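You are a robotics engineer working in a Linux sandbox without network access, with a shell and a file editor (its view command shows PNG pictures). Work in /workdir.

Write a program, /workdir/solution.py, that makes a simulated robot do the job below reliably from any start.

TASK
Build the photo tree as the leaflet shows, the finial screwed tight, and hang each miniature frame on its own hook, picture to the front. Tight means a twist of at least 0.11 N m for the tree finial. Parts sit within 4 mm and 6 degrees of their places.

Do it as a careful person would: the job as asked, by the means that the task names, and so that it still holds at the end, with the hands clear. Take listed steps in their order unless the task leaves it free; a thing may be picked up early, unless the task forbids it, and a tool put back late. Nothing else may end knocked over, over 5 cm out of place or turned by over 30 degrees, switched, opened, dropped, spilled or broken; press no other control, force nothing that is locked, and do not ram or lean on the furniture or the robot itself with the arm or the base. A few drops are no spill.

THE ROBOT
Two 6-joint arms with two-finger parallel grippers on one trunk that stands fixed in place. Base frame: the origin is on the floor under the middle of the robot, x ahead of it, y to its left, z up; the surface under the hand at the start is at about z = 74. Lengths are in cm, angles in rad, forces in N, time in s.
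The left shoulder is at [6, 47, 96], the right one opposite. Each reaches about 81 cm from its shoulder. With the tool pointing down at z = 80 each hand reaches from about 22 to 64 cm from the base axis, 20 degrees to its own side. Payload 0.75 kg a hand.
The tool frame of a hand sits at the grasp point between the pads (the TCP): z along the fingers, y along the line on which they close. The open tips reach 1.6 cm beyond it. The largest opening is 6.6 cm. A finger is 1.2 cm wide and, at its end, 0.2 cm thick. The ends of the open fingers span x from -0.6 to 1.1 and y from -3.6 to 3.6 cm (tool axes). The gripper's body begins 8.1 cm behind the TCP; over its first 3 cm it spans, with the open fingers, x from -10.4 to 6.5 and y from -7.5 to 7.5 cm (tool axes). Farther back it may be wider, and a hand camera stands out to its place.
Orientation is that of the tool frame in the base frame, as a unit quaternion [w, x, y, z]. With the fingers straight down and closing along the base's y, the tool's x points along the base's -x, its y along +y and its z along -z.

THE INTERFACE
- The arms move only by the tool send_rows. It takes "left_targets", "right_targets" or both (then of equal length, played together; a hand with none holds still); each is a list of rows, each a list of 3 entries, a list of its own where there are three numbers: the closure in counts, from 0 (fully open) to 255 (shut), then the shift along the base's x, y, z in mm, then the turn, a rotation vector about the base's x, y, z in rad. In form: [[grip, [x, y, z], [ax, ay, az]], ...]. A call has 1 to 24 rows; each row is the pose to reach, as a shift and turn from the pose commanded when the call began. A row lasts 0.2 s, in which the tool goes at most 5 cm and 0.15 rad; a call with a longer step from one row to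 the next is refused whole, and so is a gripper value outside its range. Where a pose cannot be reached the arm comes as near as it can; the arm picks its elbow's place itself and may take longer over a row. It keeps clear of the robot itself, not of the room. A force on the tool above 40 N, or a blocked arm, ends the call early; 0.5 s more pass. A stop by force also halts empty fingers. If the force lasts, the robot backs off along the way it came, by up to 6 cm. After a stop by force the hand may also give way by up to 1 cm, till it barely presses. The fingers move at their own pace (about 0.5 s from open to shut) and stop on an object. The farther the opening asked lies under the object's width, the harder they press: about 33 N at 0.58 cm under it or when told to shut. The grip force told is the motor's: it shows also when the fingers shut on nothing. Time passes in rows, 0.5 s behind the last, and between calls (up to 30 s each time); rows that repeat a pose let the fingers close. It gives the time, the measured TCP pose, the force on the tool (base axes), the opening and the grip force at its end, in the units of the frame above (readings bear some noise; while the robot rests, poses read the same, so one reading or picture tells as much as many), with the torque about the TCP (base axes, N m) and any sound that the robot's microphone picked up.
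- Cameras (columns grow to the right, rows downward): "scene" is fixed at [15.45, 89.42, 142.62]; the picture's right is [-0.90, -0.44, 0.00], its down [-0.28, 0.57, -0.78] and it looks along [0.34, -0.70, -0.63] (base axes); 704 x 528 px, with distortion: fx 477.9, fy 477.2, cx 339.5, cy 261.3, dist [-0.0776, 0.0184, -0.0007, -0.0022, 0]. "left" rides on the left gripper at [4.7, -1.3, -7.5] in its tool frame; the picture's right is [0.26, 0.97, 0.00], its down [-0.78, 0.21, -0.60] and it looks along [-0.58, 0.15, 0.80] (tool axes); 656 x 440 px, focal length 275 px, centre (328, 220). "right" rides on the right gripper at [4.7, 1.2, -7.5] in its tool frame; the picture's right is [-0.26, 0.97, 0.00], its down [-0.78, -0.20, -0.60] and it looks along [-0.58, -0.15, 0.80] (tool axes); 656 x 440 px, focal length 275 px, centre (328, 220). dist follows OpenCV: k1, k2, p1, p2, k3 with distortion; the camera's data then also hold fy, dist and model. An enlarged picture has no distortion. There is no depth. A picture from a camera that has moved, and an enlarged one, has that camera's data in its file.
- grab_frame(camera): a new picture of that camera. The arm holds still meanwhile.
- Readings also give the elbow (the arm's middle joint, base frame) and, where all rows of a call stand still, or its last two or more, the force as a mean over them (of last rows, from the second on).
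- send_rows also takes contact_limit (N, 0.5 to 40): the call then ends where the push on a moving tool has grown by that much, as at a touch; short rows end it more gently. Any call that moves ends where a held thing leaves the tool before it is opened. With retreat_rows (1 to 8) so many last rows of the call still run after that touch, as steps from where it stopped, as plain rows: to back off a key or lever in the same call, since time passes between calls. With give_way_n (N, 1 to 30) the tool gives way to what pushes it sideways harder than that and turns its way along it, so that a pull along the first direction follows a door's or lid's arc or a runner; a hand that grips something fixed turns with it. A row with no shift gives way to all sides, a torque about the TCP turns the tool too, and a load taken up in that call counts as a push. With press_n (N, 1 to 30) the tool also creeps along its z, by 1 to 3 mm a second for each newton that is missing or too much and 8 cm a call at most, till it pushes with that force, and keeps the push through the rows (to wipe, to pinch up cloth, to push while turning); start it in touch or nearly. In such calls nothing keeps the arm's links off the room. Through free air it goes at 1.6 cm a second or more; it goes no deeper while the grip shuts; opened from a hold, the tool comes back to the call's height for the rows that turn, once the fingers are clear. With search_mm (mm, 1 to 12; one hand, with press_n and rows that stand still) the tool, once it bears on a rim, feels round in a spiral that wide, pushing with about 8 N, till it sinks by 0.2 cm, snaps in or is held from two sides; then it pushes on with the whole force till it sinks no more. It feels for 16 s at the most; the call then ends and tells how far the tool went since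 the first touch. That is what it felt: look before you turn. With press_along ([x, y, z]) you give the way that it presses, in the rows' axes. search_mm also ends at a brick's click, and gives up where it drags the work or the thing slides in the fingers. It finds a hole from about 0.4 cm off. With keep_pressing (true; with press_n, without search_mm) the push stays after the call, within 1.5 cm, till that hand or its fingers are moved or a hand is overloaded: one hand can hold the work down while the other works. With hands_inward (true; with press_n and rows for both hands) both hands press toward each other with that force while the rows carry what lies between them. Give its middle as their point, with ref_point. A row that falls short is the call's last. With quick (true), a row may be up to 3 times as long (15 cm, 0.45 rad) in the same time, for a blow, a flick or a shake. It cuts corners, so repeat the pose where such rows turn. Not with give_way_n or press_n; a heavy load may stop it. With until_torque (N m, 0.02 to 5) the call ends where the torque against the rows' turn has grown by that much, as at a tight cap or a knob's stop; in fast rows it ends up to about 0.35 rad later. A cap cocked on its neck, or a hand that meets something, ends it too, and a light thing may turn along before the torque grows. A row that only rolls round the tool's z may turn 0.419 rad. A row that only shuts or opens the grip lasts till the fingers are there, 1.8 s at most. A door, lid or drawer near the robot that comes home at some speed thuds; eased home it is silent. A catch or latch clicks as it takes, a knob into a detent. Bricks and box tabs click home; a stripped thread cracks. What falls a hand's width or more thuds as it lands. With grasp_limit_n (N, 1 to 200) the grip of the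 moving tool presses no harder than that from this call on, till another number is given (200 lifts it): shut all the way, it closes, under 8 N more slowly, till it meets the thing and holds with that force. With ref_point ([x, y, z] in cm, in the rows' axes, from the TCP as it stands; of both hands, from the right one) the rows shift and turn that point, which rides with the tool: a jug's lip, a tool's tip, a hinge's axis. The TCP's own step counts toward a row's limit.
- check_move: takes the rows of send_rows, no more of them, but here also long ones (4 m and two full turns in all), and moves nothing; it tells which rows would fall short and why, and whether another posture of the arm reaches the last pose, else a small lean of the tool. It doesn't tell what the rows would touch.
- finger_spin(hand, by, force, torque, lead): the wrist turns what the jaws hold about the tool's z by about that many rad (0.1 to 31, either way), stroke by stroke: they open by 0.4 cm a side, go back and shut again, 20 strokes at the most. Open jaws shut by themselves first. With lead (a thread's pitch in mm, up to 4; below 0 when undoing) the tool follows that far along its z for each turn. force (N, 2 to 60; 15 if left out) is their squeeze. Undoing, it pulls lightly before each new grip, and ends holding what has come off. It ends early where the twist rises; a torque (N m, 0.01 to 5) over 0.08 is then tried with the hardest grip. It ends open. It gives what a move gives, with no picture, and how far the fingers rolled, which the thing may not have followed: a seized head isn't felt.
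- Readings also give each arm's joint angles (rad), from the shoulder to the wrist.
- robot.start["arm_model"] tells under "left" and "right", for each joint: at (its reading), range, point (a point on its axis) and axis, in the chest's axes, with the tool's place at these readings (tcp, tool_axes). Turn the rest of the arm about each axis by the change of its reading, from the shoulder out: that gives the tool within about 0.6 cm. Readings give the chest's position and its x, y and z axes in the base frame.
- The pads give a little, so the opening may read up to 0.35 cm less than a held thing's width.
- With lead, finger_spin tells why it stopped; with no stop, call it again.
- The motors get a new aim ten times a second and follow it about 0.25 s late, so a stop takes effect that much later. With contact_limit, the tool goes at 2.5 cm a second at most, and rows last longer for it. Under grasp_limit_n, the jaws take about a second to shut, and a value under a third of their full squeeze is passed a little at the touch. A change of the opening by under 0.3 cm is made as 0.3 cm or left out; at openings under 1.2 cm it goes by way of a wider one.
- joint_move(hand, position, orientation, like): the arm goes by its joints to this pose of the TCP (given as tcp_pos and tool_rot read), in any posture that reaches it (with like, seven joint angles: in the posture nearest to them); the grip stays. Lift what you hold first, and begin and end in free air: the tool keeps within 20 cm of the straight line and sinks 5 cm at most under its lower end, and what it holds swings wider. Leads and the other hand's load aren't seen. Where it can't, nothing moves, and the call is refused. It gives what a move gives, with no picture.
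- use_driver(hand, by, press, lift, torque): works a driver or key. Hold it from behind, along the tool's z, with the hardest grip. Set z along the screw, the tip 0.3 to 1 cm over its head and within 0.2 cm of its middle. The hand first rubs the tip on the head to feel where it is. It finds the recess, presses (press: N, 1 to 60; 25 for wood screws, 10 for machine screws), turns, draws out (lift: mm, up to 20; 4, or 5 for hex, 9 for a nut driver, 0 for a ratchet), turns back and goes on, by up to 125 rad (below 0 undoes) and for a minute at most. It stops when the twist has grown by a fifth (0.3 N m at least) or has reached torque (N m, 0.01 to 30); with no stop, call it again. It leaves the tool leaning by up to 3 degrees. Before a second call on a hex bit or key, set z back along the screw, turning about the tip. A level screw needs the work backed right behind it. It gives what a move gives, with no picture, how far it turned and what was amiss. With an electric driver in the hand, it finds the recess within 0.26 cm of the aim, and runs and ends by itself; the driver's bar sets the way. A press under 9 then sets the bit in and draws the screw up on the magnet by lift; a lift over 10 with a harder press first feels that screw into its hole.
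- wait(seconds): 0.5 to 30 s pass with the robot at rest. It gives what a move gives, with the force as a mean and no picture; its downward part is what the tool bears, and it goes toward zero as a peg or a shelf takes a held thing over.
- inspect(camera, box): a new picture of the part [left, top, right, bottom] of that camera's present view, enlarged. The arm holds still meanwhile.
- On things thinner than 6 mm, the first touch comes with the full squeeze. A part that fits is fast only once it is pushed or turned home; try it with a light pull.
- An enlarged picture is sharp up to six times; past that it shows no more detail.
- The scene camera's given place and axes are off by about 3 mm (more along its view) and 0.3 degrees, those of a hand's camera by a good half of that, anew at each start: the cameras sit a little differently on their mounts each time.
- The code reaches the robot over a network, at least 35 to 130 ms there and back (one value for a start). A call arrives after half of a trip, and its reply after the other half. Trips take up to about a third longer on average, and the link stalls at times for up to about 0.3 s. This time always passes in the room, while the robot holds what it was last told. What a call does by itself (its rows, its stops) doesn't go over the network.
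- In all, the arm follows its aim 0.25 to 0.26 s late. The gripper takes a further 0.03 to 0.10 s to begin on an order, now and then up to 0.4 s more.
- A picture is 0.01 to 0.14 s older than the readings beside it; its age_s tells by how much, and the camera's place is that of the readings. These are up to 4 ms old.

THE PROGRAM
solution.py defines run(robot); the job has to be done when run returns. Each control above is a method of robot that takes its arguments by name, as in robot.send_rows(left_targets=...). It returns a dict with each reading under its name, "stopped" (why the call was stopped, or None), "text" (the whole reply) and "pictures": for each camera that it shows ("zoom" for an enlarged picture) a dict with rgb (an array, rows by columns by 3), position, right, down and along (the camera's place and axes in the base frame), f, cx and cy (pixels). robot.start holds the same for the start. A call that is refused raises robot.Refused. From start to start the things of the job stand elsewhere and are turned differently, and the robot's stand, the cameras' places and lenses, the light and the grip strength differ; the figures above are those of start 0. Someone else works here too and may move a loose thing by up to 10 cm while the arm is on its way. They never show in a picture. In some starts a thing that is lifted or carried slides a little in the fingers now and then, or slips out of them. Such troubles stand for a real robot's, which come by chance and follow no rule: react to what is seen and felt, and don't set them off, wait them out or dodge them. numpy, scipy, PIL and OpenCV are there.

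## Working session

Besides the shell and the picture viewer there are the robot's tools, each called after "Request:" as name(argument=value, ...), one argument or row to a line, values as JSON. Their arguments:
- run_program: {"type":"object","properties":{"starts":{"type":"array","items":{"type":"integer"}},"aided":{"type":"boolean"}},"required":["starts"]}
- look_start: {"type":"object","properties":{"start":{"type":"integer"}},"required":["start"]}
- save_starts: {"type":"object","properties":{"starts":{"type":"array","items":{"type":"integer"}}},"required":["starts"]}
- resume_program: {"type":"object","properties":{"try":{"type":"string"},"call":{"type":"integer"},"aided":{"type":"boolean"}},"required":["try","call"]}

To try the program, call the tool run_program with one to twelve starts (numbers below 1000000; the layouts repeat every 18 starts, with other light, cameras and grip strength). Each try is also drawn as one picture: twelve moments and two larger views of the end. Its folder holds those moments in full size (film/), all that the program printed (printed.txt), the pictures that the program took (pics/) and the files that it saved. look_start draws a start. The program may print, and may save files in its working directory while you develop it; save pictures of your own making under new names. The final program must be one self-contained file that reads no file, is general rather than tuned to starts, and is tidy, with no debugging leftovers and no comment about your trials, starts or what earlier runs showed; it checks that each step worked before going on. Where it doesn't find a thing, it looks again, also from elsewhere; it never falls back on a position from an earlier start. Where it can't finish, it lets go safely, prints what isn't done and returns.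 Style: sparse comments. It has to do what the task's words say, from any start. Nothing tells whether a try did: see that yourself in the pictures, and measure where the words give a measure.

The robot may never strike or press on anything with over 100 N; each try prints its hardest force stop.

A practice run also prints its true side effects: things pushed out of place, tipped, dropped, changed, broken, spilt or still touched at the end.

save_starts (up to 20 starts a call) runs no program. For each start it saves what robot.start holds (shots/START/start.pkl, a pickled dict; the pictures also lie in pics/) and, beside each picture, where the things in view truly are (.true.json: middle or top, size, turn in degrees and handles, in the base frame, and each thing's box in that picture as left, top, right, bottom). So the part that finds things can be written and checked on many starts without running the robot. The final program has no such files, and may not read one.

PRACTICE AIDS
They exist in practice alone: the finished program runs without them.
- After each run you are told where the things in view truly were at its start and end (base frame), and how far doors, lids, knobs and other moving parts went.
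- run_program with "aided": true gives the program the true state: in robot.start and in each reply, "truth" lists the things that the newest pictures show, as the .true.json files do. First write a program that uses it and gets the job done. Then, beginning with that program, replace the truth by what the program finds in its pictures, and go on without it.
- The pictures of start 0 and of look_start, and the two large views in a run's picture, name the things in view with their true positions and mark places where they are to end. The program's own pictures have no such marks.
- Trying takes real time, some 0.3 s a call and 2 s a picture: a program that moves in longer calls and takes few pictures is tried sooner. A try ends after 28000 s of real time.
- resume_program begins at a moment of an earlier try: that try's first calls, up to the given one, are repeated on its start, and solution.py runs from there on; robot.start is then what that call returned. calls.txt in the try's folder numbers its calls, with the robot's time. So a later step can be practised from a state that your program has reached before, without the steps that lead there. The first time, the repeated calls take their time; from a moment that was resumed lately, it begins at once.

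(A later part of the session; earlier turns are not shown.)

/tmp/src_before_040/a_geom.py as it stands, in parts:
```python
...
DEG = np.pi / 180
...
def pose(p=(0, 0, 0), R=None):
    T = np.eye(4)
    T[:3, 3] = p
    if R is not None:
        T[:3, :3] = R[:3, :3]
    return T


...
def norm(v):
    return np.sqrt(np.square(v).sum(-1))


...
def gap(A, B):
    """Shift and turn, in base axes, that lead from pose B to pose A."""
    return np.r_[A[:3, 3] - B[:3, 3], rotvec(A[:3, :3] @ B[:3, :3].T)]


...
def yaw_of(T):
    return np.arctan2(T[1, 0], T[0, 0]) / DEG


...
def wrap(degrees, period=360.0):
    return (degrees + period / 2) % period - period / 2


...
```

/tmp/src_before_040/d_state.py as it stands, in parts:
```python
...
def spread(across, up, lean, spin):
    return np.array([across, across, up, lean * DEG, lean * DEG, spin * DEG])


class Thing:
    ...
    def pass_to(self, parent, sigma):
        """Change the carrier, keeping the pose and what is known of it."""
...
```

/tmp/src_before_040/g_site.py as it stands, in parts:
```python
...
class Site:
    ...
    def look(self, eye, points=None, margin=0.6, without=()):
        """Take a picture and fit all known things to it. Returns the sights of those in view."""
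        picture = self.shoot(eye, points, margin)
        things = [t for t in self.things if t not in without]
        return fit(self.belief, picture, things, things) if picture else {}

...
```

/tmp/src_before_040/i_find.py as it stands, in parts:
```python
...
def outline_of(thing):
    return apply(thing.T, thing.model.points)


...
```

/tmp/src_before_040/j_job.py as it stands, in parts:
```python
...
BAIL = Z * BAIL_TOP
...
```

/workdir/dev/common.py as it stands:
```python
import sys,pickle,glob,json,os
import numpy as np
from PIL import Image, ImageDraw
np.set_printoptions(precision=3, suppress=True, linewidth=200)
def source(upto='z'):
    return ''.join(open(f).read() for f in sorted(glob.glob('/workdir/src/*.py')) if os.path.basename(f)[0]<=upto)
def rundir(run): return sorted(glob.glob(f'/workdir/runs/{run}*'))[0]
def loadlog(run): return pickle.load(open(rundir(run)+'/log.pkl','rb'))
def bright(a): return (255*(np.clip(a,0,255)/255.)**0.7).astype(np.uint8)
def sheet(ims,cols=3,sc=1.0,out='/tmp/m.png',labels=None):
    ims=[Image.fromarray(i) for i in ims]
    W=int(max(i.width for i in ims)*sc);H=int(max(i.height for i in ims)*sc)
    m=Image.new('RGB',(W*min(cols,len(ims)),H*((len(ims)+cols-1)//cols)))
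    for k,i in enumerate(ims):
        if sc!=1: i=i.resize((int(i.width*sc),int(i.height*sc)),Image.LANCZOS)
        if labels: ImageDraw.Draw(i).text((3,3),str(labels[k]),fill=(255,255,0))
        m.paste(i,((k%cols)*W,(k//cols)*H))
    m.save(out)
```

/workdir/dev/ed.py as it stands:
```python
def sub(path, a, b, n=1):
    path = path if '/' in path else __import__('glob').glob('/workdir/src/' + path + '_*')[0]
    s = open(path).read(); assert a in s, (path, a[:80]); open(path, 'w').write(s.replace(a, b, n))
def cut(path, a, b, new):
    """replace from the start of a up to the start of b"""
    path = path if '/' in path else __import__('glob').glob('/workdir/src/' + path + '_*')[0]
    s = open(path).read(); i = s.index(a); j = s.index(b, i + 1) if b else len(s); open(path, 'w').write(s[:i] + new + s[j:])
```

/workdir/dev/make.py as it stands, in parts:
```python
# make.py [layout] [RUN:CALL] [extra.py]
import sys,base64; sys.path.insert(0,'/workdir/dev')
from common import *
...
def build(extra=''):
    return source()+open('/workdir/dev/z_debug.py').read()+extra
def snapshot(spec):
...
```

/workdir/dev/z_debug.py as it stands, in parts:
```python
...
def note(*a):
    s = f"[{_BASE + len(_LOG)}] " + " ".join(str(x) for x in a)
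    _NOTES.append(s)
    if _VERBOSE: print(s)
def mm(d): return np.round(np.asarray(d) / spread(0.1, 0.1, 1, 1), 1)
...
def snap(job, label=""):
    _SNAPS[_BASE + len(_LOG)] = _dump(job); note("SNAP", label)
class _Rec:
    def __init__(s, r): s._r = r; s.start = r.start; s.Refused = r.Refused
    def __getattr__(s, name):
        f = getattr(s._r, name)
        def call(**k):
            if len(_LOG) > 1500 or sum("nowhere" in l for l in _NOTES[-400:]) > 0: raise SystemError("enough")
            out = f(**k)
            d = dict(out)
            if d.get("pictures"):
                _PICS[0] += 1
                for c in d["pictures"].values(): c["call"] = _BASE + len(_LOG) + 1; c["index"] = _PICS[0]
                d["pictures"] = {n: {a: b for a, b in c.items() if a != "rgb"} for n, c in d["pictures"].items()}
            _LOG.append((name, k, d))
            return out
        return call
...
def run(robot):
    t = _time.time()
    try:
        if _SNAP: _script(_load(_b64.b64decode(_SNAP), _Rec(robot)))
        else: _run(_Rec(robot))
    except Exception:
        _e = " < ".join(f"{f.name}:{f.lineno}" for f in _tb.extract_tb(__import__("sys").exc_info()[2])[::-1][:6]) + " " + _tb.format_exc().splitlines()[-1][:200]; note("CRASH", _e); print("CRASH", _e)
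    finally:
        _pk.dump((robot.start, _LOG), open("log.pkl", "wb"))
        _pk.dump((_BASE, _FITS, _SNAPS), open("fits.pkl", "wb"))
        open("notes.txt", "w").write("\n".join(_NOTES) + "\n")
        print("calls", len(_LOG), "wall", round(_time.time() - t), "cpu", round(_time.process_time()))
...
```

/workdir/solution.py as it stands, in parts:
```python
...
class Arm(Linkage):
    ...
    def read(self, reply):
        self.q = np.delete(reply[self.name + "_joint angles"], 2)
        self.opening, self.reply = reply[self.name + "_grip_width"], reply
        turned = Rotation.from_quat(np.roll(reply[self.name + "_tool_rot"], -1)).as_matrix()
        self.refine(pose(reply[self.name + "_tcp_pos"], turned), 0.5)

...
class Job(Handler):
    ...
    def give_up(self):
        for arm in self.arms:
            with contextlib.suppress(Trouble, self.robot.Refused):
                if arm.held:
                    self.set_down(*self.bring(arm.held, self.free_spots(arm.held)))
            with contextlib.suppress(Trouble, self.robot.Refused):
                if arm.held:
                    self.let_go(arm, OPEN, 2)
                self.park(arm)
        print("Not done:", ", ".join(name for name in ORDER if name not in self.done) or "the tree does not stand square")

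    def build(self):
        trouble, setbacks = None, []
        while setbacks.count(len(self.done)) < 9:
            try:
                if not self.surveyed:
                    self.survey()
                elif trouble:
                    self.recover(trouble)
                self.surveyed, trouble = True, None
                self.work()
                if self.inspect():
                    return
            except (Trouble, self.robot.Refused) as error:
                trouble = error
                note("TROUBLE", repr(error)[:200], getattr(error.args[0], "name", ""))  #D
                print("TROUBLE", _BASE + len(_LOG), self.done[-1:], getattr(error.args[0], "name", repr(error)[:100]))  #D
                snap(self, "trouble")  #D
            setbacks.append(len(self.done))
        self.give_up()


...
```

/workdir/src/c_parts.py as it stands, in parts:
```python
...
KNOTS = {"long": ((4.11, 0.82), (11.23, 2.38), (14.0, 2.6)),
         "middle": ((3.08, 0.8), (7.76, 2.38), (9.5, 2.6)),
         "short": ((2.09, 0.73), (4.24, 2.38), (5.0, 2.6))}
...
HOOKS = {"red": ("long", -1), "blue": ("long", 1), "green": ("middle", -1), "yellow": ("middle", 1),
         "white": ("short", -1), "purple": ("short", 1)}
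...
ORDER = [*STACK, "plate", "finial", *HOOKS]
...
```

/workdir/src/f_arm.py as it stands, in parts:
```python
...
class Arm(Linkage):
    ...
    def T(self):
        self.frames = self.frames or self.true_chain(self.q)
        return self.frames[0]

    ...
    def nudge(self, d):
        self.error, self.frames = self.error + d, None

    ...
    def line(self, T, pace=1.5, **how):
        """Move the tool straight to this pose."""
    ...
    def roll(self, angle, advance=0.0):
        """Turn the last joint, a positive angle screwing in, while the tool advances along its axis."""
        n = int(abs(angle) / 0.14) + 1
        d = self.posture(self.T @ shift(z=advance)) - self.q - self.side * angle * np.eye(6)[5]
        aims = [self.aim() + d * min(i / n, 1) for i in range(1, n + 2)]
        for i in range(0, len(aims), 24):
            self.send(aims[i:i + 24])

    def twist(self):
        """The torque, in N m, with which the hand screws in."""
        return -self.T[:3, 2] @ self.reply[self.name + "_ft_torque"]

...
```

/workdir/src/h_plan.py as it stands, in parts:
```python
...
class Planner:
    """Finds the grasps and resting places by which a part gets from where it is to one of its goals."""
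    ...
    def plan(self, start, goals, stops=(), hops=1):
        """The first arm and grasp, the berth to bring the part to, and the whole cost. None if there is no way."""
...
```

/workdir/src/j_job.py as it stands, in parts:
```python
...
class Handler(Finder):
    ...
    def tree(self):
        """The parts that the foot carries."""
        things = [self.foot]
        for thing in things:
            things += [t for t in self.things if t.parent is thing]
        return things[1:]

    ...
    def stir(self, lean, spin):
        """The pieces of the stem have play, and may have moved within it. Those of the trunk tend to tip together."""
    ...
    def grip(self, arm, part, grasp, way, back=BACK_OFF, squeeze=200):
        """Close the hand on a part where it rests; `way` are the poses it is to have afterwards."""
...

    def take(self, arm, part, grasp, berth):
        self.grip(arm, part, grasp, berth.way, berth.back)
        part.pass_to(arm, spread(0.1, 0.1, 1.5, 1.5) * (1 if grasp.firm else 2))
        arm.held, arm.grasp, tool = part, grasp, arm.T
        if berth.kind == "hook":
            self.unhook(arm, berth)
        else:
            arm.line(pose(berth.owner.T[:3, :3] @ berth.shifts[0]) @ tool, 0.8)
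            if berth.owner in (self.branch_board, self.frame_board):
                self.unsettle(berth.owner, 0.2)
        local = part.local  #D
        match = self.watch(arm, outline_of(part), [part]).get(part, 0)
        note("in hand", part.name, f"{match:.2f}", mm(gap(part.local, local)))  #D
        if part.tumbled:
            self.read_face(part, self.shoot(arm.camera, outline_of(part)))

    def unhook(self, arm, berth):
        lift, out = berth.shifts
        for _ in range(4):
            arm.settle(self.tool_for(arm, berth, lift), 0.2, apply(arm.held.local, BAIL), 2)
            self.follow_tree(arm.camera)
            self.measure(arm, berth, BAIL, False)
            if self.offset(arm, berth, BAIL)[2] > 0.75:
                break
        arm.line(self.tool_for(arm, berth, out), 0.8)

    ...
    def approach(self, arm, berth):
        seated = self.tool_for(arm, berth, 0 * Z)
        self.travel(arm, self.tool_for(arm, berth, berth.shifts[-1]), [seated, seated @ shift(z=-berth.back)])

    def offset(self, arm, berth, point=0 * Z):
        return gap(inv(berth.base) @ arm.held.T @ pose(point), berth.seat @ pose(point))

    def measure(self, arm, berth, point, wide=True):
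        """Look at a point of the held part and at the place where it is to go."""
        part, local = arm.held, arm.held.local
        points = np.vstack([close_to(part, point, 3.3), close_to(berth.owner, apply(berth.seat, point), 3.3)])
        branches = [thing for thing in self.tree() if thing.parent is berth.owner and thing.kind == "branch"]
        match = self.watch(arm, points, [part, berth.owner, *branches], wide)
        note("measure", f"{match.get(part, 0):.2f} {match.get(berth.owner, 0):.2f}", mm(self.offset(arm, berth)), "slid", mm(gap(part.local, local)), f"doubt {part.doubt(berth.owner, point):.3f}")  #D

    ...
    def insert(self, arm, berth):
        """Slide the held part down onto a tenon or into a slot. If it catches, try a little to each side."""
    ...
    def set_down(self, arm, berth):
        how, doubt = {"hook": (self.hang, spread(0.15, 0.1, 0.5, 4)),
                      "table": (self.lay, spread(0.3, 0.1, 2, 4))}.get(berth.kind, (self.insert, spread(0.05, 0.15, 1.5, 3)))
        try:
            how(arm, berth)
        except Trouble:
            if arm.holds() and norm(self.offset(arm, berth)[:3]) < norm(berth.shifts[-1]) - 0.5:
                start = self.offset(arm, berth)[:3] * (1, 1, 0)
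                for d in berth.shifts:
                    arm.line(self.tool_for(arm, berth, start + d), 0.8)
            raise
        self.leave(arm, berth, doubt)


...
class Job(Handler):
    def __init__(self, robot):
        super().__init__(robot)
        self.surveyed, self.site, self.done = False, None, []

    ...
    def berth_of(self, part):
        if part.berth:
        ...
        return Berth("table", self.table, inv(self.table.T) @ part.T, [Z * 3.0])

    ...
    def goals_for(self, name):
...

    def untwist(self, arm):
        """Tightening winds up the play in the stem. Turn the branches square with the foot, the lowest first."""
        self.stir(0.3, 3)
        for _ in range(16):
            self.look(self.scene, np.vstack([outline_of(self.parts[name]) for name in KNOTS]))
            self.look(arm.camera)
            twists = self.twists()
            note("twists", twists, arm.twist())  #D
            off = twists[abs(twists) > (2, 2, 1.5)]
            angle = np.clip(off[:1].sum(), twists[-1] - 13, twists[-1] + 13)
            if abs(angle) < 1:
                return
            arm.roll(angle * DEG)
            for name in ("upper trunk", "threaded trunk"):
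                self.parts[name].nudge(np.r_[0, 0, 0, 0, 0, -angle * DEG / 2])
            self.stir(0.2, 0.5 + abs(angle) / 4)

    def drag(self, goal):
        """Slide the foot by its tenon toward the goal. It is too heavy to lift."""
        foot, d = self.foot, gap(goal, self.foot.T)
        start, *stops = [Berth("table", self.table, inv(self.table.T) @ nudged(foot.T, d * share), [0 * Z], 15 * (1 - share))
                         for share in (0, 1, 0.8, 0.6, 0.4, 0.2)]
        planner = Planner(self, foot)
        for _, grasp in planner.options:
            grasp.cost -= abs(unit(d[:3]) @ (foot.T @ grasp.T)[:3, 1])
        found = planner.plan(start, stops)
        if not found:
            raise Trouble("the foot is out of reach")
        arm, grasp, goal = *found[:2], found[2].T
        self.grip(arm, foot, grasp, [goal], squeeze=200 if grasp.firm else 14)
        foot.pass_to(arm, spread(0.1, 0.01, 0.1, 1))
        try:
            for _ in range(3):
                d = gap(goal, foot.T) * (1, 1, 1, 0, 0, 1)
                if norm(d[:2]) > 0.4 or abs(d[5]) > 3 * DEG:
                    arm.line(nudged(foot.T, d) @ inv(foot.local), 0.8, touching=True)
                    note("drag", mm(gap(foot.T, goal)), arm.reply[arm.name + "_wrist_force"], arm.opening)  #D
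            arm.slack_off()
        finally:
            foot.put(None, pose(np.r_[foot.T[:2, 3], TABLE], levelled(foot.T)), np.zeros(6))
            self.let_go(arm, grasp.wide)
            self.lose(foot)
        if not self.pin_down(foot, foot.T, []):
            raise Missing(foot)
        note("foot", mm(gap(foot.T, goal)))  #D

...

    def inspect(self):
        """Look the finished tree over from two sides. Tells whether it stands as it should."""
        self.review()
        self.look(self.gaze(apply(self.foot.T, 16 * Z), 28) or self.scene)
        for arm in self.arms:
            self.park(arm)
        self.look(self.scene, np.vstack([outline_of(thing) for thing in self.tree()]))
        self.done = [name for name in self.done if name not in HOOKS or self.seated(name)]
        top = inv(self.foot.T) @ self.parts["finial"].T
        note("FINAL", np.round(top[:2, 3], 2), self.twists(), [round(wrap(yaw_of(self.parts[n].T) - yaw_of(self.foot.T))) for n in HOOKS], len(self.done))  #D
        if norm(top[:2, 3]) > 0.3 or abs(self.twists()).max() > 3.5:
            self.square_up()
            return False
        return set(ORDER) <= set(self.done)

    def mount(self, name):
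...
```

```bash
cd /workdir; cat > /tmp/p.py <<'EOF'
import sys; sys.path.insert(0,'/workdir/dev')
from ed import *
cut('j','''    def untwist(self, arm):''','''    def drag(self''','''    def untwist(self, arm):
        """Tightening winds up the play in the stem. Turn the branches square with the foot, the lowest first."""
        def measured(spin):
            self.stir(0.2, spin)
            self.look(self.scene, np.vstack([outline_of(self.parts[name]) for name in KNOTS]))
            self.look(arm.camera)
            note("twists", self.twists(), arm.twist())  #D
            return self.twists()

        twists = measured(3)
        for level, (within, lead) in enumerate(((2, 1), (2, 1), (1.2, 0))):
            for _ in range(7):
                angle = np.clip(twists[level] + lead * np.sign(twists[level]), twists[-1] - 13, twists[-1] + 13)
                if abs(twists[level]) < within or abs(angle) < 1:
                    break
                arm.roll(angle * DEG)
                for name in ("upper trunk", "threaded trunk"):
                    self.parts[name].nudge(np.r_[0, 0, 0, 0, 0, -angle * DEG / 2])
                twists = measured(0.5 + abs(angle) / 4)

''')
EOF
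python3 /tmp/p.py; grep -n "SNAP" runs/035_start2/notes.txt | tail -22 | tr '\n' ' '; echo; grep -n "SNAP" runs/035_start1/notes.txt | tail -12 | tr '\n' ' '; python3 dev/make.py 035_start2:995 2>&1 | tail -1
```

```text
226:[430] SNAP finial in hand 235:[451] SNAP on stud 258:[601] SNAP tight 264:[616] SNAP red 270:[634] SNAP red in hand 286:[673] SNAP trouble 290:[680] SNAP red 298:[698] SNAP red in hand 311:[728] SNAP blue 317:[742] SNAP blue in hand 325:[762] SNAP green 331:[781] SNAP green in hand 350:[833] SNAP green in hand 360:[858] SNAP yellow 366:[874] SNAP yellow in hand 374:[896] SNAP white 380:[912] SNAP white in hand 392:[944] SNAP trouble 396:[949] SNAP white 404:[965] SNAP white in hand 418:[995] SNAP purple 424:[1010] SNAP purple in hand 
311:[700] SNAP blue 317:[715] SNAP blue in hand 325:[732] SNAP green 331:[748] SNAP green in hand 348:[792] SNAP green in hand 356:[810] SNAP yellow 362:[824] SNAP yellow in hand 372:[847] SNAP white 378:[862] SNAP white in hand 389:[892] SNAP purple 395:[907] SNAP purple in hand 576:[1138] SNAP trouble 
```

Request:
resume_program(
  try="035_start2",
  call=995,
)

```text
start 2: the program ran to its end; ended at 1505 s after 89 calls; force stops 0; side effects: none; picture: runs/040_start2/film.png
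truly, at the start (base frame, cm): plain trunk piece middle [54.3, 17.1, 79.1], turned -95.0 degrees; long branch middle [48.8, 40.2, 76.2], turned -11.0 degrees; plain trunk piece middle [47.4, 17.7, 79.1], turned -95.0 degrees; middle branch middle [48.9, 30.2, 77.5], turned -5.0 degrees; threaded trunk piece middle [40.4, 18.3, 78.8], turned -95.0 degrees; short branch middle [55.1, 6.3, 75.7], turned -174.0 degrees; title plate middle [39.1, -37.4, 76.0], turned -101.0 degrees; red miniature frame middle [47.5, -39.0, 78.6], turned -101.0 degrees; blue miniature frame middle [57.4, -32.4, 78.6], turned -101.0 degrees; green miniature frame middle [45.9, -47.1, 78.6], turned -101.0 degrees; yellow miniature frame middle [55.8, -40.6, 78.6], turned -101.0 degrees; white miniature frame middle [54.3, -48.7, 78.6], turned -101.0 degrees; purple miniature frame middle [49.0, -30.8, 78.6], turned -101.0 degrees; tree finial middle [36.4, 22.9, 76.1], turned -116.0 degrees; tree foot middle [50.0, -8.0, 75.8], turned -90.0 degrees; branch board middle [44.7, 27.4, 75.4], turned -95.0 degrees
truly, at the end (base frame, cm): plain trunk piece middle [37.1, 5.8, 88.0], turned -78.0 degrees; long branch middle [36.2, 5.6, 84.0], turned -76.0 degrees; plain trunk piece middle [37.1, 5.8, 80.5], turned -79.0 degrees; middle branch middle [36.2, 5.6, 91.5], turned -80.0 degrees; threaded trunk piece middle [37.0, 5.8, 95.2], turned -75.0 degrees; short branch middle [36.1, 5.6, 99.0], turned -78.0 degrees; title plate middle [33.0, 5.0, 76.6], turned -78.0 degrees; red miniature frame middle [32.6, 19.1, 81.5], turned -73.0 degrees; blue miniature frame middle [39.1, -8.1, 81.5], turned -76.0 degrees; green miniature frame middle [33.7, 14.9, 89.0], turned -70.0 degrees; yellow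 miniature frame middle [37.5, -3.8, 89.0], turned -80.0 degrees; white miniature frame middle [33.9, 10.2, 96.5], turned -78.0 degrees; purple miniature frame middle [36.0, 0.5, 96.5], turned -78.0 degrees; tree finial middle [37.0, 5.8, 100.0], turned -175.0 degrees; branch board middle [44.7, 27.4, 75.4], turned -95.0 degrees; miniature board middle [46.6, -38.8, 74.8], turned -101.0 degrees
calls 89 wall 153 cpu 20
```

```bash
cd /workdir; cat runs/040_start2/notes.txt | cut -c1-170
```

```text
[995] SNAP purple
[995] plan purple right goal [-1.    0.    0.    0.    0.67 -0.74] 2.3
[1002] confirm purple 0.73 [ 0.4  0.6 -0. ]
[1005] confirm purple 0.74 [ 0.  -0.  -0.1]
[1008] gripped purple 5.1 5.2 [-0.4  0.4 -0.8  0.1  0.1  0.2]
[1011] in hand purple 0.80 [ 0.2  0.2 -0.7  0.8  0.8  0.4]
[1011] SNAP purple in hand
[1011] plan purple right goal [-1.   -0.02  0.   -0.01  0.68 -0.74] 1.6
[1016] measure 0.61 0.48 [ -2.1 -36.5   8.9   2.1   0.1   1.5] slid [ 1.2  0.3  4.2 -0.5 -2.8 -0.1] doubt 0.054
[1019] measure 0.76 0.69 [  0.  -23.1  11.6   1.1   0.4   0.4] slid [-1.1  0.   0.8  0.1 -1.1  0.1] doubt 0.130
[1022] measure 0.79 0.71 [-1.5 -0.4 11.5 -2.2  0.1  0.9] slid [ 1.1  0.  -1.1 -0.2  2.4 -0.1] doubt 0.123
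[1024] measure 0.78 0.81 [ 0.2  2.3  0.8  1.9 -0.3  0.7] slid [-1.1 -0.   1.1  0.2 -2.3  0.2] doubt 0.104
[1028] tree [-2.33 -2.2 ] [ 2.56 -1.86 -3.24] [0.46 0.72 0.78]
[1030] left purple 0.38 [ 0.1 -7.6  1.   0.4  0.1  2. ]
[1033] tree [-2.31 -2.22] [ 2.65 -2.02 -3.71] [0.5  0.52 0.7 ]
[1034] review {}
[1035] review {}
[1039] FINAL [-2.26 -2.27] [ 2.67 -2.05 -3.79] [-1, 2, 2, -3, -6, -2] 15
[1043] confirm finial 0.73 [ 0.2  0.1 -0.2]
[1047] confirm finial 0.73 [ 0. -0.  0.]
[1050] gripped finial 2.47 2.56 [ 0.6 -0.3 -0.5  0.1 -0.3 -0.2]
[1054] twists [ 2.89 -1.59 -3.14] 0.0970046149641583
[1057] twists [ 2.54 -2.28 -6.56] 0.056852312404403124
[1060] twists [  2.04  -5.   -10.15] 0.06111384520274702
[1063] twists [  1.33  -7.65 -13.11] 0.08248250433097593
[1066] twists [ 1.67 -6.38 -4.82] -0.06771386516637855
[1069] twists [ 2.61 -0.21  2.69] -0.10002227032167212
[1072] twists [ 2.32 -1.07  0.88] 0.03169463591848308
[1076] tree [-0.02 -0.04] [ 2.35 -1.36  0.85] [0.6  0.72 0.73]
[1078] tree [-0.02 -0.01] [ 2.41 -1.2   0.89] [0.75 0.76 0.79]
[1079] review {}
[1080] review {}
[1084] FINAL [-0.   -0.03] [ 2.39 -1.19  0.95] [5, 2, 8, -2, 1, 1] 15
```

```bash
cd /workdir; cat > /tmp/p.py <<'EOF'
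import sys; sys.path.insert(0,'/workdir/dev')
from ed import *
sub('j','''    def take(self, arm, part, grasp, berth):
        self.grip(arm, part, grasp, berth.way, berth.back)
        part.pass_to(arm, spread(0.1, 0.1, 1.5, 1.5) * (1 if grasp.firm else 2))
        arm.held, arm.grasp, tool = part, grasp, arm.T
        if berth.kind == "hook":
            self.unhook(arm, berth)
        else:
            arm.line(pose(berth.owner.T[:3, :3] @ berth.shifts[0]) @ tool, 0.8)
''','''    def hold(self, arm, part, grasp, berth):
        self.grip(arm, part, grasp, berth.way, berth.back)
        part.pass_to(arm, spread(0.1, 0.1, 1.5, 1.5) * (1 if grasp.firm else 2))
        arm.held, arm.grasp = part, grasp

    def take(self, arm, part, grasp, berth):
        self.hold(arm, part, grasp, berth)
        if berth.kind == "hook":
            self.unhook(arm, berth)
        else:
            arm.line(pose(berth.owner.T[:3, :3] @ berth.shifts[0]) @ arm.T, 0.8)
''')
sub('j','''        lift, out = berth.shifts
        self.approach(arm, berth)
        self.stir(0.7, 1)
        self.measure(arm, berth, BAIL - Z)
        for d, within in ((out + Y * 0.9, 0.15), (lift, 0.2), (Z * 0.15, 0.15)):
''','''        (lift, out), stages = berth.shifts, []
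        if norm(self.offset(arm, berth, BAIL)[:3]) > 1.6:
            self.approach(arm, berth)
            stages = [(out + Y * 0.9, 0.15), (lift, 0.2)]
        self.stir(0.7, 1)
        self.measure(arm, berth, BAIL - Z)
        for d, within in stages + [(Z * 0.15, 0.15)]:
''')
sub('j','''{"hook": (self.hang, spread(0.15, 0.1, 0.5, 4)),''','''{"hook": (self.hang, HANGING),''')
sub('j','''    def inspect(self):''','''    def straighten(self, name):
        """If a frame hangs askew or off the middle of its hook, set it right there. Tells whether it was touched."""
        frame, goal = self.parts[name], self.goals_for(name)[0]
        miss = gap(frame.local, goal.seat)
        found = (abs(miss[1]) > 0.35 or abs(miss[5]) > 5 * DEG) and Planner(self, frame).plan(self.berth_of(frame), [goal])
        if found:
            note("straighten", name, mm(miss), found[0].name, found[-1])  #D
            self.done.remove(name)
            self.hold(found[0], frame, found[1], goal)
            self.set_down(found[0], goal)
        return bool(found)

    def inspect(self):''')
sub('j','''[round(wrap(yaw_of(self.parts[n].T) - yaw_of(self.foot.T))) for n in HOOKS], len(self.done))''','''[mm(gap(self.parts[n].local, self.goals_for(n)[0].seat))[[1, 5]].round().tolist() for n in HOOKS], len(self.done))''')
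sub('j','''        return set(ORDER) <= set(self.done)
''','''        if not set(ORDER) <= set(self.done):
            return False
        self.touch_ups += 1
        return self.touch_ups > 2 or not any([self.straighten(name) for name in HOOKS])
''')
sub('j','''self.surveyed, self.site, self.done = False, None, []''','''self.surveyed, self.site, self.done, self.touch_ups = False, None, [], 0''')
sub('j','''        self.look(self.scene, np.vstack([outline_of(thing) for thing in self.tree()]))
        self.done =''','''        self.look(self.scene, np.vstack([outline_of(thing) for thing in self.tree()]))
        snap(self, "inspected")  #D
        self.done =''')
EOF
python3 /tmp/p.py; echo 'Job.touch_ups = 0' >> dev/z_debug.py; python3 dev/make.py 035_start2:995
```

```text
(no output)
```

Request:
resume_program(
  try="035_start2",
  call=995,
)

```text
start 2: the program ran to its end; ended at 1674 s after 232 calls; force stops 0; side effects: none; picture: runs/041_start2/film.png
truly, at the start (base frame, cm): plain trunk piece middle [54.3, 17.1, 79.1], turned -95.0 degrees; long branch middle [48.8, 40.2, 76.2], turned -11.0 degrees; plain trunk piece middle [47.4, 17.7, 79.1], turned -95.0 degrees; middle branch middle [48.9, 30.2, 77.5], turned -5.0 degrees; threaded trunk piece middle [40.4, 18.3, 78.8], turned -95.0 degrees; short branch middle [55.1, 6.3, 75.7], turned -174.0 degrees; title plate middle [39.1, -37.4, 76.0], turned -101.0 degrees; red miniature frame middle [47.5, -39.0, 78.6], turned -101.0 degrees; blue miniature frame middle [57.4, -32.4, 78.6], turned -101.0 degrees; green miniature frame middle [45.9, -47.1, 78.6], turned -101.0 degrees; yellow miniature frame middle [55.8, -40.6, 78.6], turned -101.0 degrees; white miniature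 frame middle [54.3, -48.7, 78.6], turned -101.0 degrees; purple miniature frame middle [49.0, -30.8, 78.6], turned -101.0 degrees; tree finial middle [36.4, 22.9, 76.1], turned -116.0 degrees; tree foot middle [50.0, -8.0, 75.8], turned -90.0 degrees; branch board middle [44.7, 27.4, 75.4], turned -95.0 degrees
truly, at the end (base frame, cm): plain trunk piece middle [37.1, 5.8, 88.0], turned -78.0 degrees; long branch middle [36.2, 5.6, 84.0], turned -76.0 degrees; plain trunk piece middle [37.1, 5.8, 80.5], turned -78.0 degrees; middle branch middle [36.2, 5.7, 91.5], turned -80.0 degrees; threaded trunk piece middle [37.0, 5.8, 95.2], turned -74.0 degrees; short branch middle [36.1, 5.7, 99.0], turned -77.0 degrees; title plate middle [33.0, 5.0, 76.6], turned -78.0 degrees; red miniature frame middle [32.6, 19.2, 81.5], turned -73.0 degrees; blue miniature frame middle [39.1, -8.1, 81.5], turned -77.0 degrees; green miniature frame middle [33.9, 14.9, 89.0], turned -79.0 degrees; yellow miniature frame middle [37.4, -3.8, 89.0], turned -81.0 degrees; white miniature frame middle [34.5, 10.4, 96.5], turned -76.0 degrees; purple miniature frame middle [36.8, 0.7, 96.5], turned -78.0 degrees; tree finial middle [37.0, 5.8, 100.0], turned -175.0 degrees; branch board middle [44.7, 27.4, 75.4], turned -95.0 degrees; miniature board middle [46.6, -38.9, 74.8], turned -101.0 degrees
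calls 232 wall 344 cpu 50
```

```bash
cd /workdir; tail -n +10 runs/041_start2/notes.txt | grep -vE "confirm|SNAP|review" | cut -c1-170
```

```text
[1018] measure 0.82 0.76 [  1.5 -24.8   9.8  -1.5   0.1   0.7] slid [ 0.1 -0.  -0.4 -0.1  1.4 -0. ] doubt 0.126
[1020] measure 0.83 0.75 [-2.   1.2 11.9 -0.1  0.2  0.9] slid [-0. -0.  0.  0.  0. -0.] doubt 0.125
[1023] measure 0.82 0.79 [ 0.4  1.2  0.5  0.1 -0.4  0.9] slid [ 0.  -0.   0.  -0.   0.1 -0. ] doubt 0.106
[1027] tree [-2.28 -2.18] [ 2.59 -1.96 -2.84] [0.77 0.8  0.8 ]
[1029] left purple 0.72 [ 0.2  0.2  0.6 -0.3 -0.1  0.2]
[1032] tree [-2.29 -2.16] [ 2.73 -2.1  -3.52] [0.48 0.53 0.7 ]
[1038] FINAL [-2.22 -2.23] [ 2.71 -2.08 -3.56] [[4.0, -3.0], [1.0, -1.0], [3.0, 2.0], [1.0, -1.0], [-8.0, -3.0], [1.0, 1.0]] 15
[1049] gripped finial 2.47 2.56 [ 0.   0.   0.5 -0.1  0.  -0.1]
[1052] twists [ 2.83 -1.8  -3.25] 0.03489144089571405
[1055] twists [ 2.45 -2.58 -6.71] 0.06469668365606718
[1058] twists [  1.91  -4.8  -10.04] 0.06408273566335611
[1061] twists [ 2.23 -4.28 -4.55] -0.0316948348076296
[1064] twists [ 2.76 -0.75  1.03] -0.06381911115984919
[1068] tree [-0.05 -0.07] [ 2.9  -0.76  1.09] [0.46 0.47 0.72]
[1070] tree [-0.07 -0.04] [ 2.95 -0.54  1.13] [0.51 0.75 0.77]
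[1076] FINAL [-0.04 -0.07] [ 2.9  -0.55  1.13] [[-0.0, 2.0], [-2.0, -1.0], [-4.0, 3.0], [-1.0, -2.0], [-8.0, -0.0], [-8.0, 0.0]] 15
[1076] straighten green [ 1.4 -3.8 -1.3 -1.6 -0.2  2.7] left 1.8129631322076976
[1087] gripped green 5.1 5.2 [ 0.5  0.3 -0.1  0.3 -0.1  0.3]
[1090] measure 0.64 0.82 [ 0.2 -6.3  0.1 -3.6 -0.  10.7] slid [ 0.2  0.6 -0.2 -2.5  2.2 -1.2] doubt 0.032
[1093] measure 0.70 0.78 [ 0.  -0.6  0.2  1.8 -0.2  0.7] slid [-0.5  0.1  1.2 -0.2 -1.8  0.1] doubt 0.030
[1097] tree [-0.03 -0.05] [ 2.15 -1.73 -0.1 ] [0.74 0.76 0.77]
[1100] left green 0.68 [-0.2 -2.1  0.1  0.7  0.1  0.9]
[1100] straighten white [-0.1 -8.2  0.2 -0.3  0.1 -0. ] right 2.2610389954270795
[1115] gripped white 5.07 5.2 [ 0.9  0.2  0.6 -0.1 -0.1 -0.2]
[1118] measure 0.67 0.78 [-0.  -8.   0.3 -0.2 -0.1 -0.7] slid [ 0.4  1.  -0.1  0.3 -0.4 -0. ] doubt 0.023
[1123] measure 0.76 0.76 [-1.6 -0.8  2.4  0.6  0.4  0.9] slid [ 0.5  0.1  0.2 -0.4 -0.4  0. ] doubt 0.021
[1127] tree [-0.03 -0.04] [ 2.16 -2.02 -1.07] [0.75 0.76 0.78]
[1130] left white 0.68 [-0.1 -2.7  0.3 -0.8  0.1  1.1]
[1130] straighten purple [ 0.2 -7.4  0.5  0.4  0.1  0.4] right 2.226362590770889
[1143] gripped purple 5.07 5.2 [-0.4  0.8 -0.1  0.5 -0.  -0.2]
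[1146] WEAK [('short', array([0.17, 0.86, 0.72]))]
[1148] tree [ 0.04 -0.04] [ 2.22 -1.74 -0.63] [0.75 0.79 0.8 ]
[1151] measure 0.69 0.76 [-0.1 -7.1  0.1  0.5  0.1 -0.2] slid [ 0.9 -1.3 -0.1  0.7 -0.1  0. ] doubt 0.025
[1154] measure 0.78 0.76 [ 1.1 -3.   1.8  0.4  0.1 -2.4] slid [ 0.2  0.   0.1  0.1 -0.3  0.1] doubt 0.025
[1158] tree [-0.06  0.  ] [ 2.42 -1.4   1.51] [0.76 0.78 0.78]
[1161] left purple 0.71 [ 1.  -3.2  0.1  0.2 -0.7 -2.5]
[1163] tree [-0.08  0.02] [ 2.48 -1.35  1.47] [0.75 0.75 0.77]
[1169] FINAL [-0.04 -0.02] [ 2.45 -1.3   1.54] [[-0.0, 3.0], [0.0, -1.0], [-2.0, 0.0], [-1.0, -1.0], [-4.0, -0.0], [-3.0, -3.0]] 15
[1169] straighten white [ 0.  -4.   0.2  0.1 -0.  -0. ] right 2.2520036125952734
[1179] gripped white 5.07 5.2 [-0.9  0.1 -0.  -0.   0.2 -0.1]
[1182] measure 0.67 0.77 [ 0.  -3.2  0.7  0.1 -0.2 -0.5] slid [-0.   1.2  0.5  0.5 -0.3 -0.1] doubt 0.022
[1185] measure 0.65 0.77 [-0.9 -1.1  1.5 -0.5 -0.   0.6] slid [ 0.1  0.1 -1.  -0.1  0.9  0.1] doubt 0.021
[1189] tree [-0.06 -0.02] [ 2.12 -2.14  0.29] [0.74 0.78 0.78]
[1192] left white 0.66 [-1.1 -1.   0.3 -0.1  0.8  1.8]
[1192] straighten purple [ 0.  -3.7  0.3  0.2  0.2 -0.5] right 2.205035411551198
[1204] gripped purple 5.07 5.2 [ 0.4 -0.1 -0.7 -0.4  0.  -0.3]
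[1207] measure 0.76 0.78 [ 0.7 -3.2  0.4  0.7 -0.3 -0.6] slid [-0.6 -0.8 -0.   0.2 -0.  -0.7] doubt 0.024
[1211] measure 0.77 0.77 [ 0.1 -0.4  0.8  0.1 -0.  -1. ] slid [ 0.   0.   0.2  0.  -0.2  0. ] doubt 0.023
[1215] tree [-0.07  0.02] [ 2.31 -1.64  1.53] [0.74 0.74 0.78]
[1218] left purple 0.65 [-0.2 -0.4  0.1  0.1  0.2 -1.1]
[1221] tree [-0.08  0.04] [ 2.34 -1.58  1.45] [0.76 0.76 0.77]
[1227] FINAL [-0.05  0.  ] [ 2.3  -1.58  1.49] [[0.0, 3.0], [0.0, -1.0], [-3.0, 0.0], [-0.0, -1.0], [-2.0, 1.0], [-1.0, -1.0]] 15
```

```bash
cd /workdir; cat > /tmp/p.py <<'EOF'
import sys; sys.path.insert(0,'/workdir/dev')
from ed import *
sub('j','''            except (Trouble, self.robot.Refused) as error:
                trouble = error
                note("TROUBLE", repr(error)[:200], getattr(error.args[0], "name", ""))  #D
                print("TROUBLE", _BASE + len(_LOG), self.done[-1:], getattr(error.args[0], "name", repr(error)[:100]))  #D
''','''            except Exception as error:
                trouble = error
                _trouble(self, error)  #D
''')
sub('j','contextlib.suppress(Trouble, self.robot.Refused)','contextlib.suppress(Exception)',2)
sub('j','while setbacks.count(len(self.done)) < 9:','while setbacks.count(len(self.done)) < 9 and len(setbacks) < 50:')
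sub('/workdir/dev/z_debug.py','raise SystemError("enough")','raise _Enough("enough")')
sub('/workdir/dev/z_debug.py','len(_LOG) > 1500','len(_LOG) > 1900')
sub('/workdir/dev/z_debug.py','''    except Exception:
        _e =''','''    except (Exception, _Enough):
        _e =''')
sub('/workdir/dev/z_debug.py','''class _Rec:''','''class _Enough(BaseException): pass
def _trouble(job, error):
    where = " < ".join(f"{f.name}:{f.lineno}" for f in _tb.extract_tb(error.__traceback__)[::-1][:5])
    name = getattr(error.args[0] if error.args else None, "name", "")
    note("TROUBLE", repr(error)[:200], name, where)
    print("TROUBLE", _BASE + len(_LOG), job.done[-1:], name or repr(error)[:70], "" if isinstance(error, Trouble) else where)
class _Rec:''')
EOF
python3 /tmp/p.py; python3 dev/make.py; python3 -c "import ast;ast.parse(open('/workdir/solution.py').read())"
```

```text
(no output)
```

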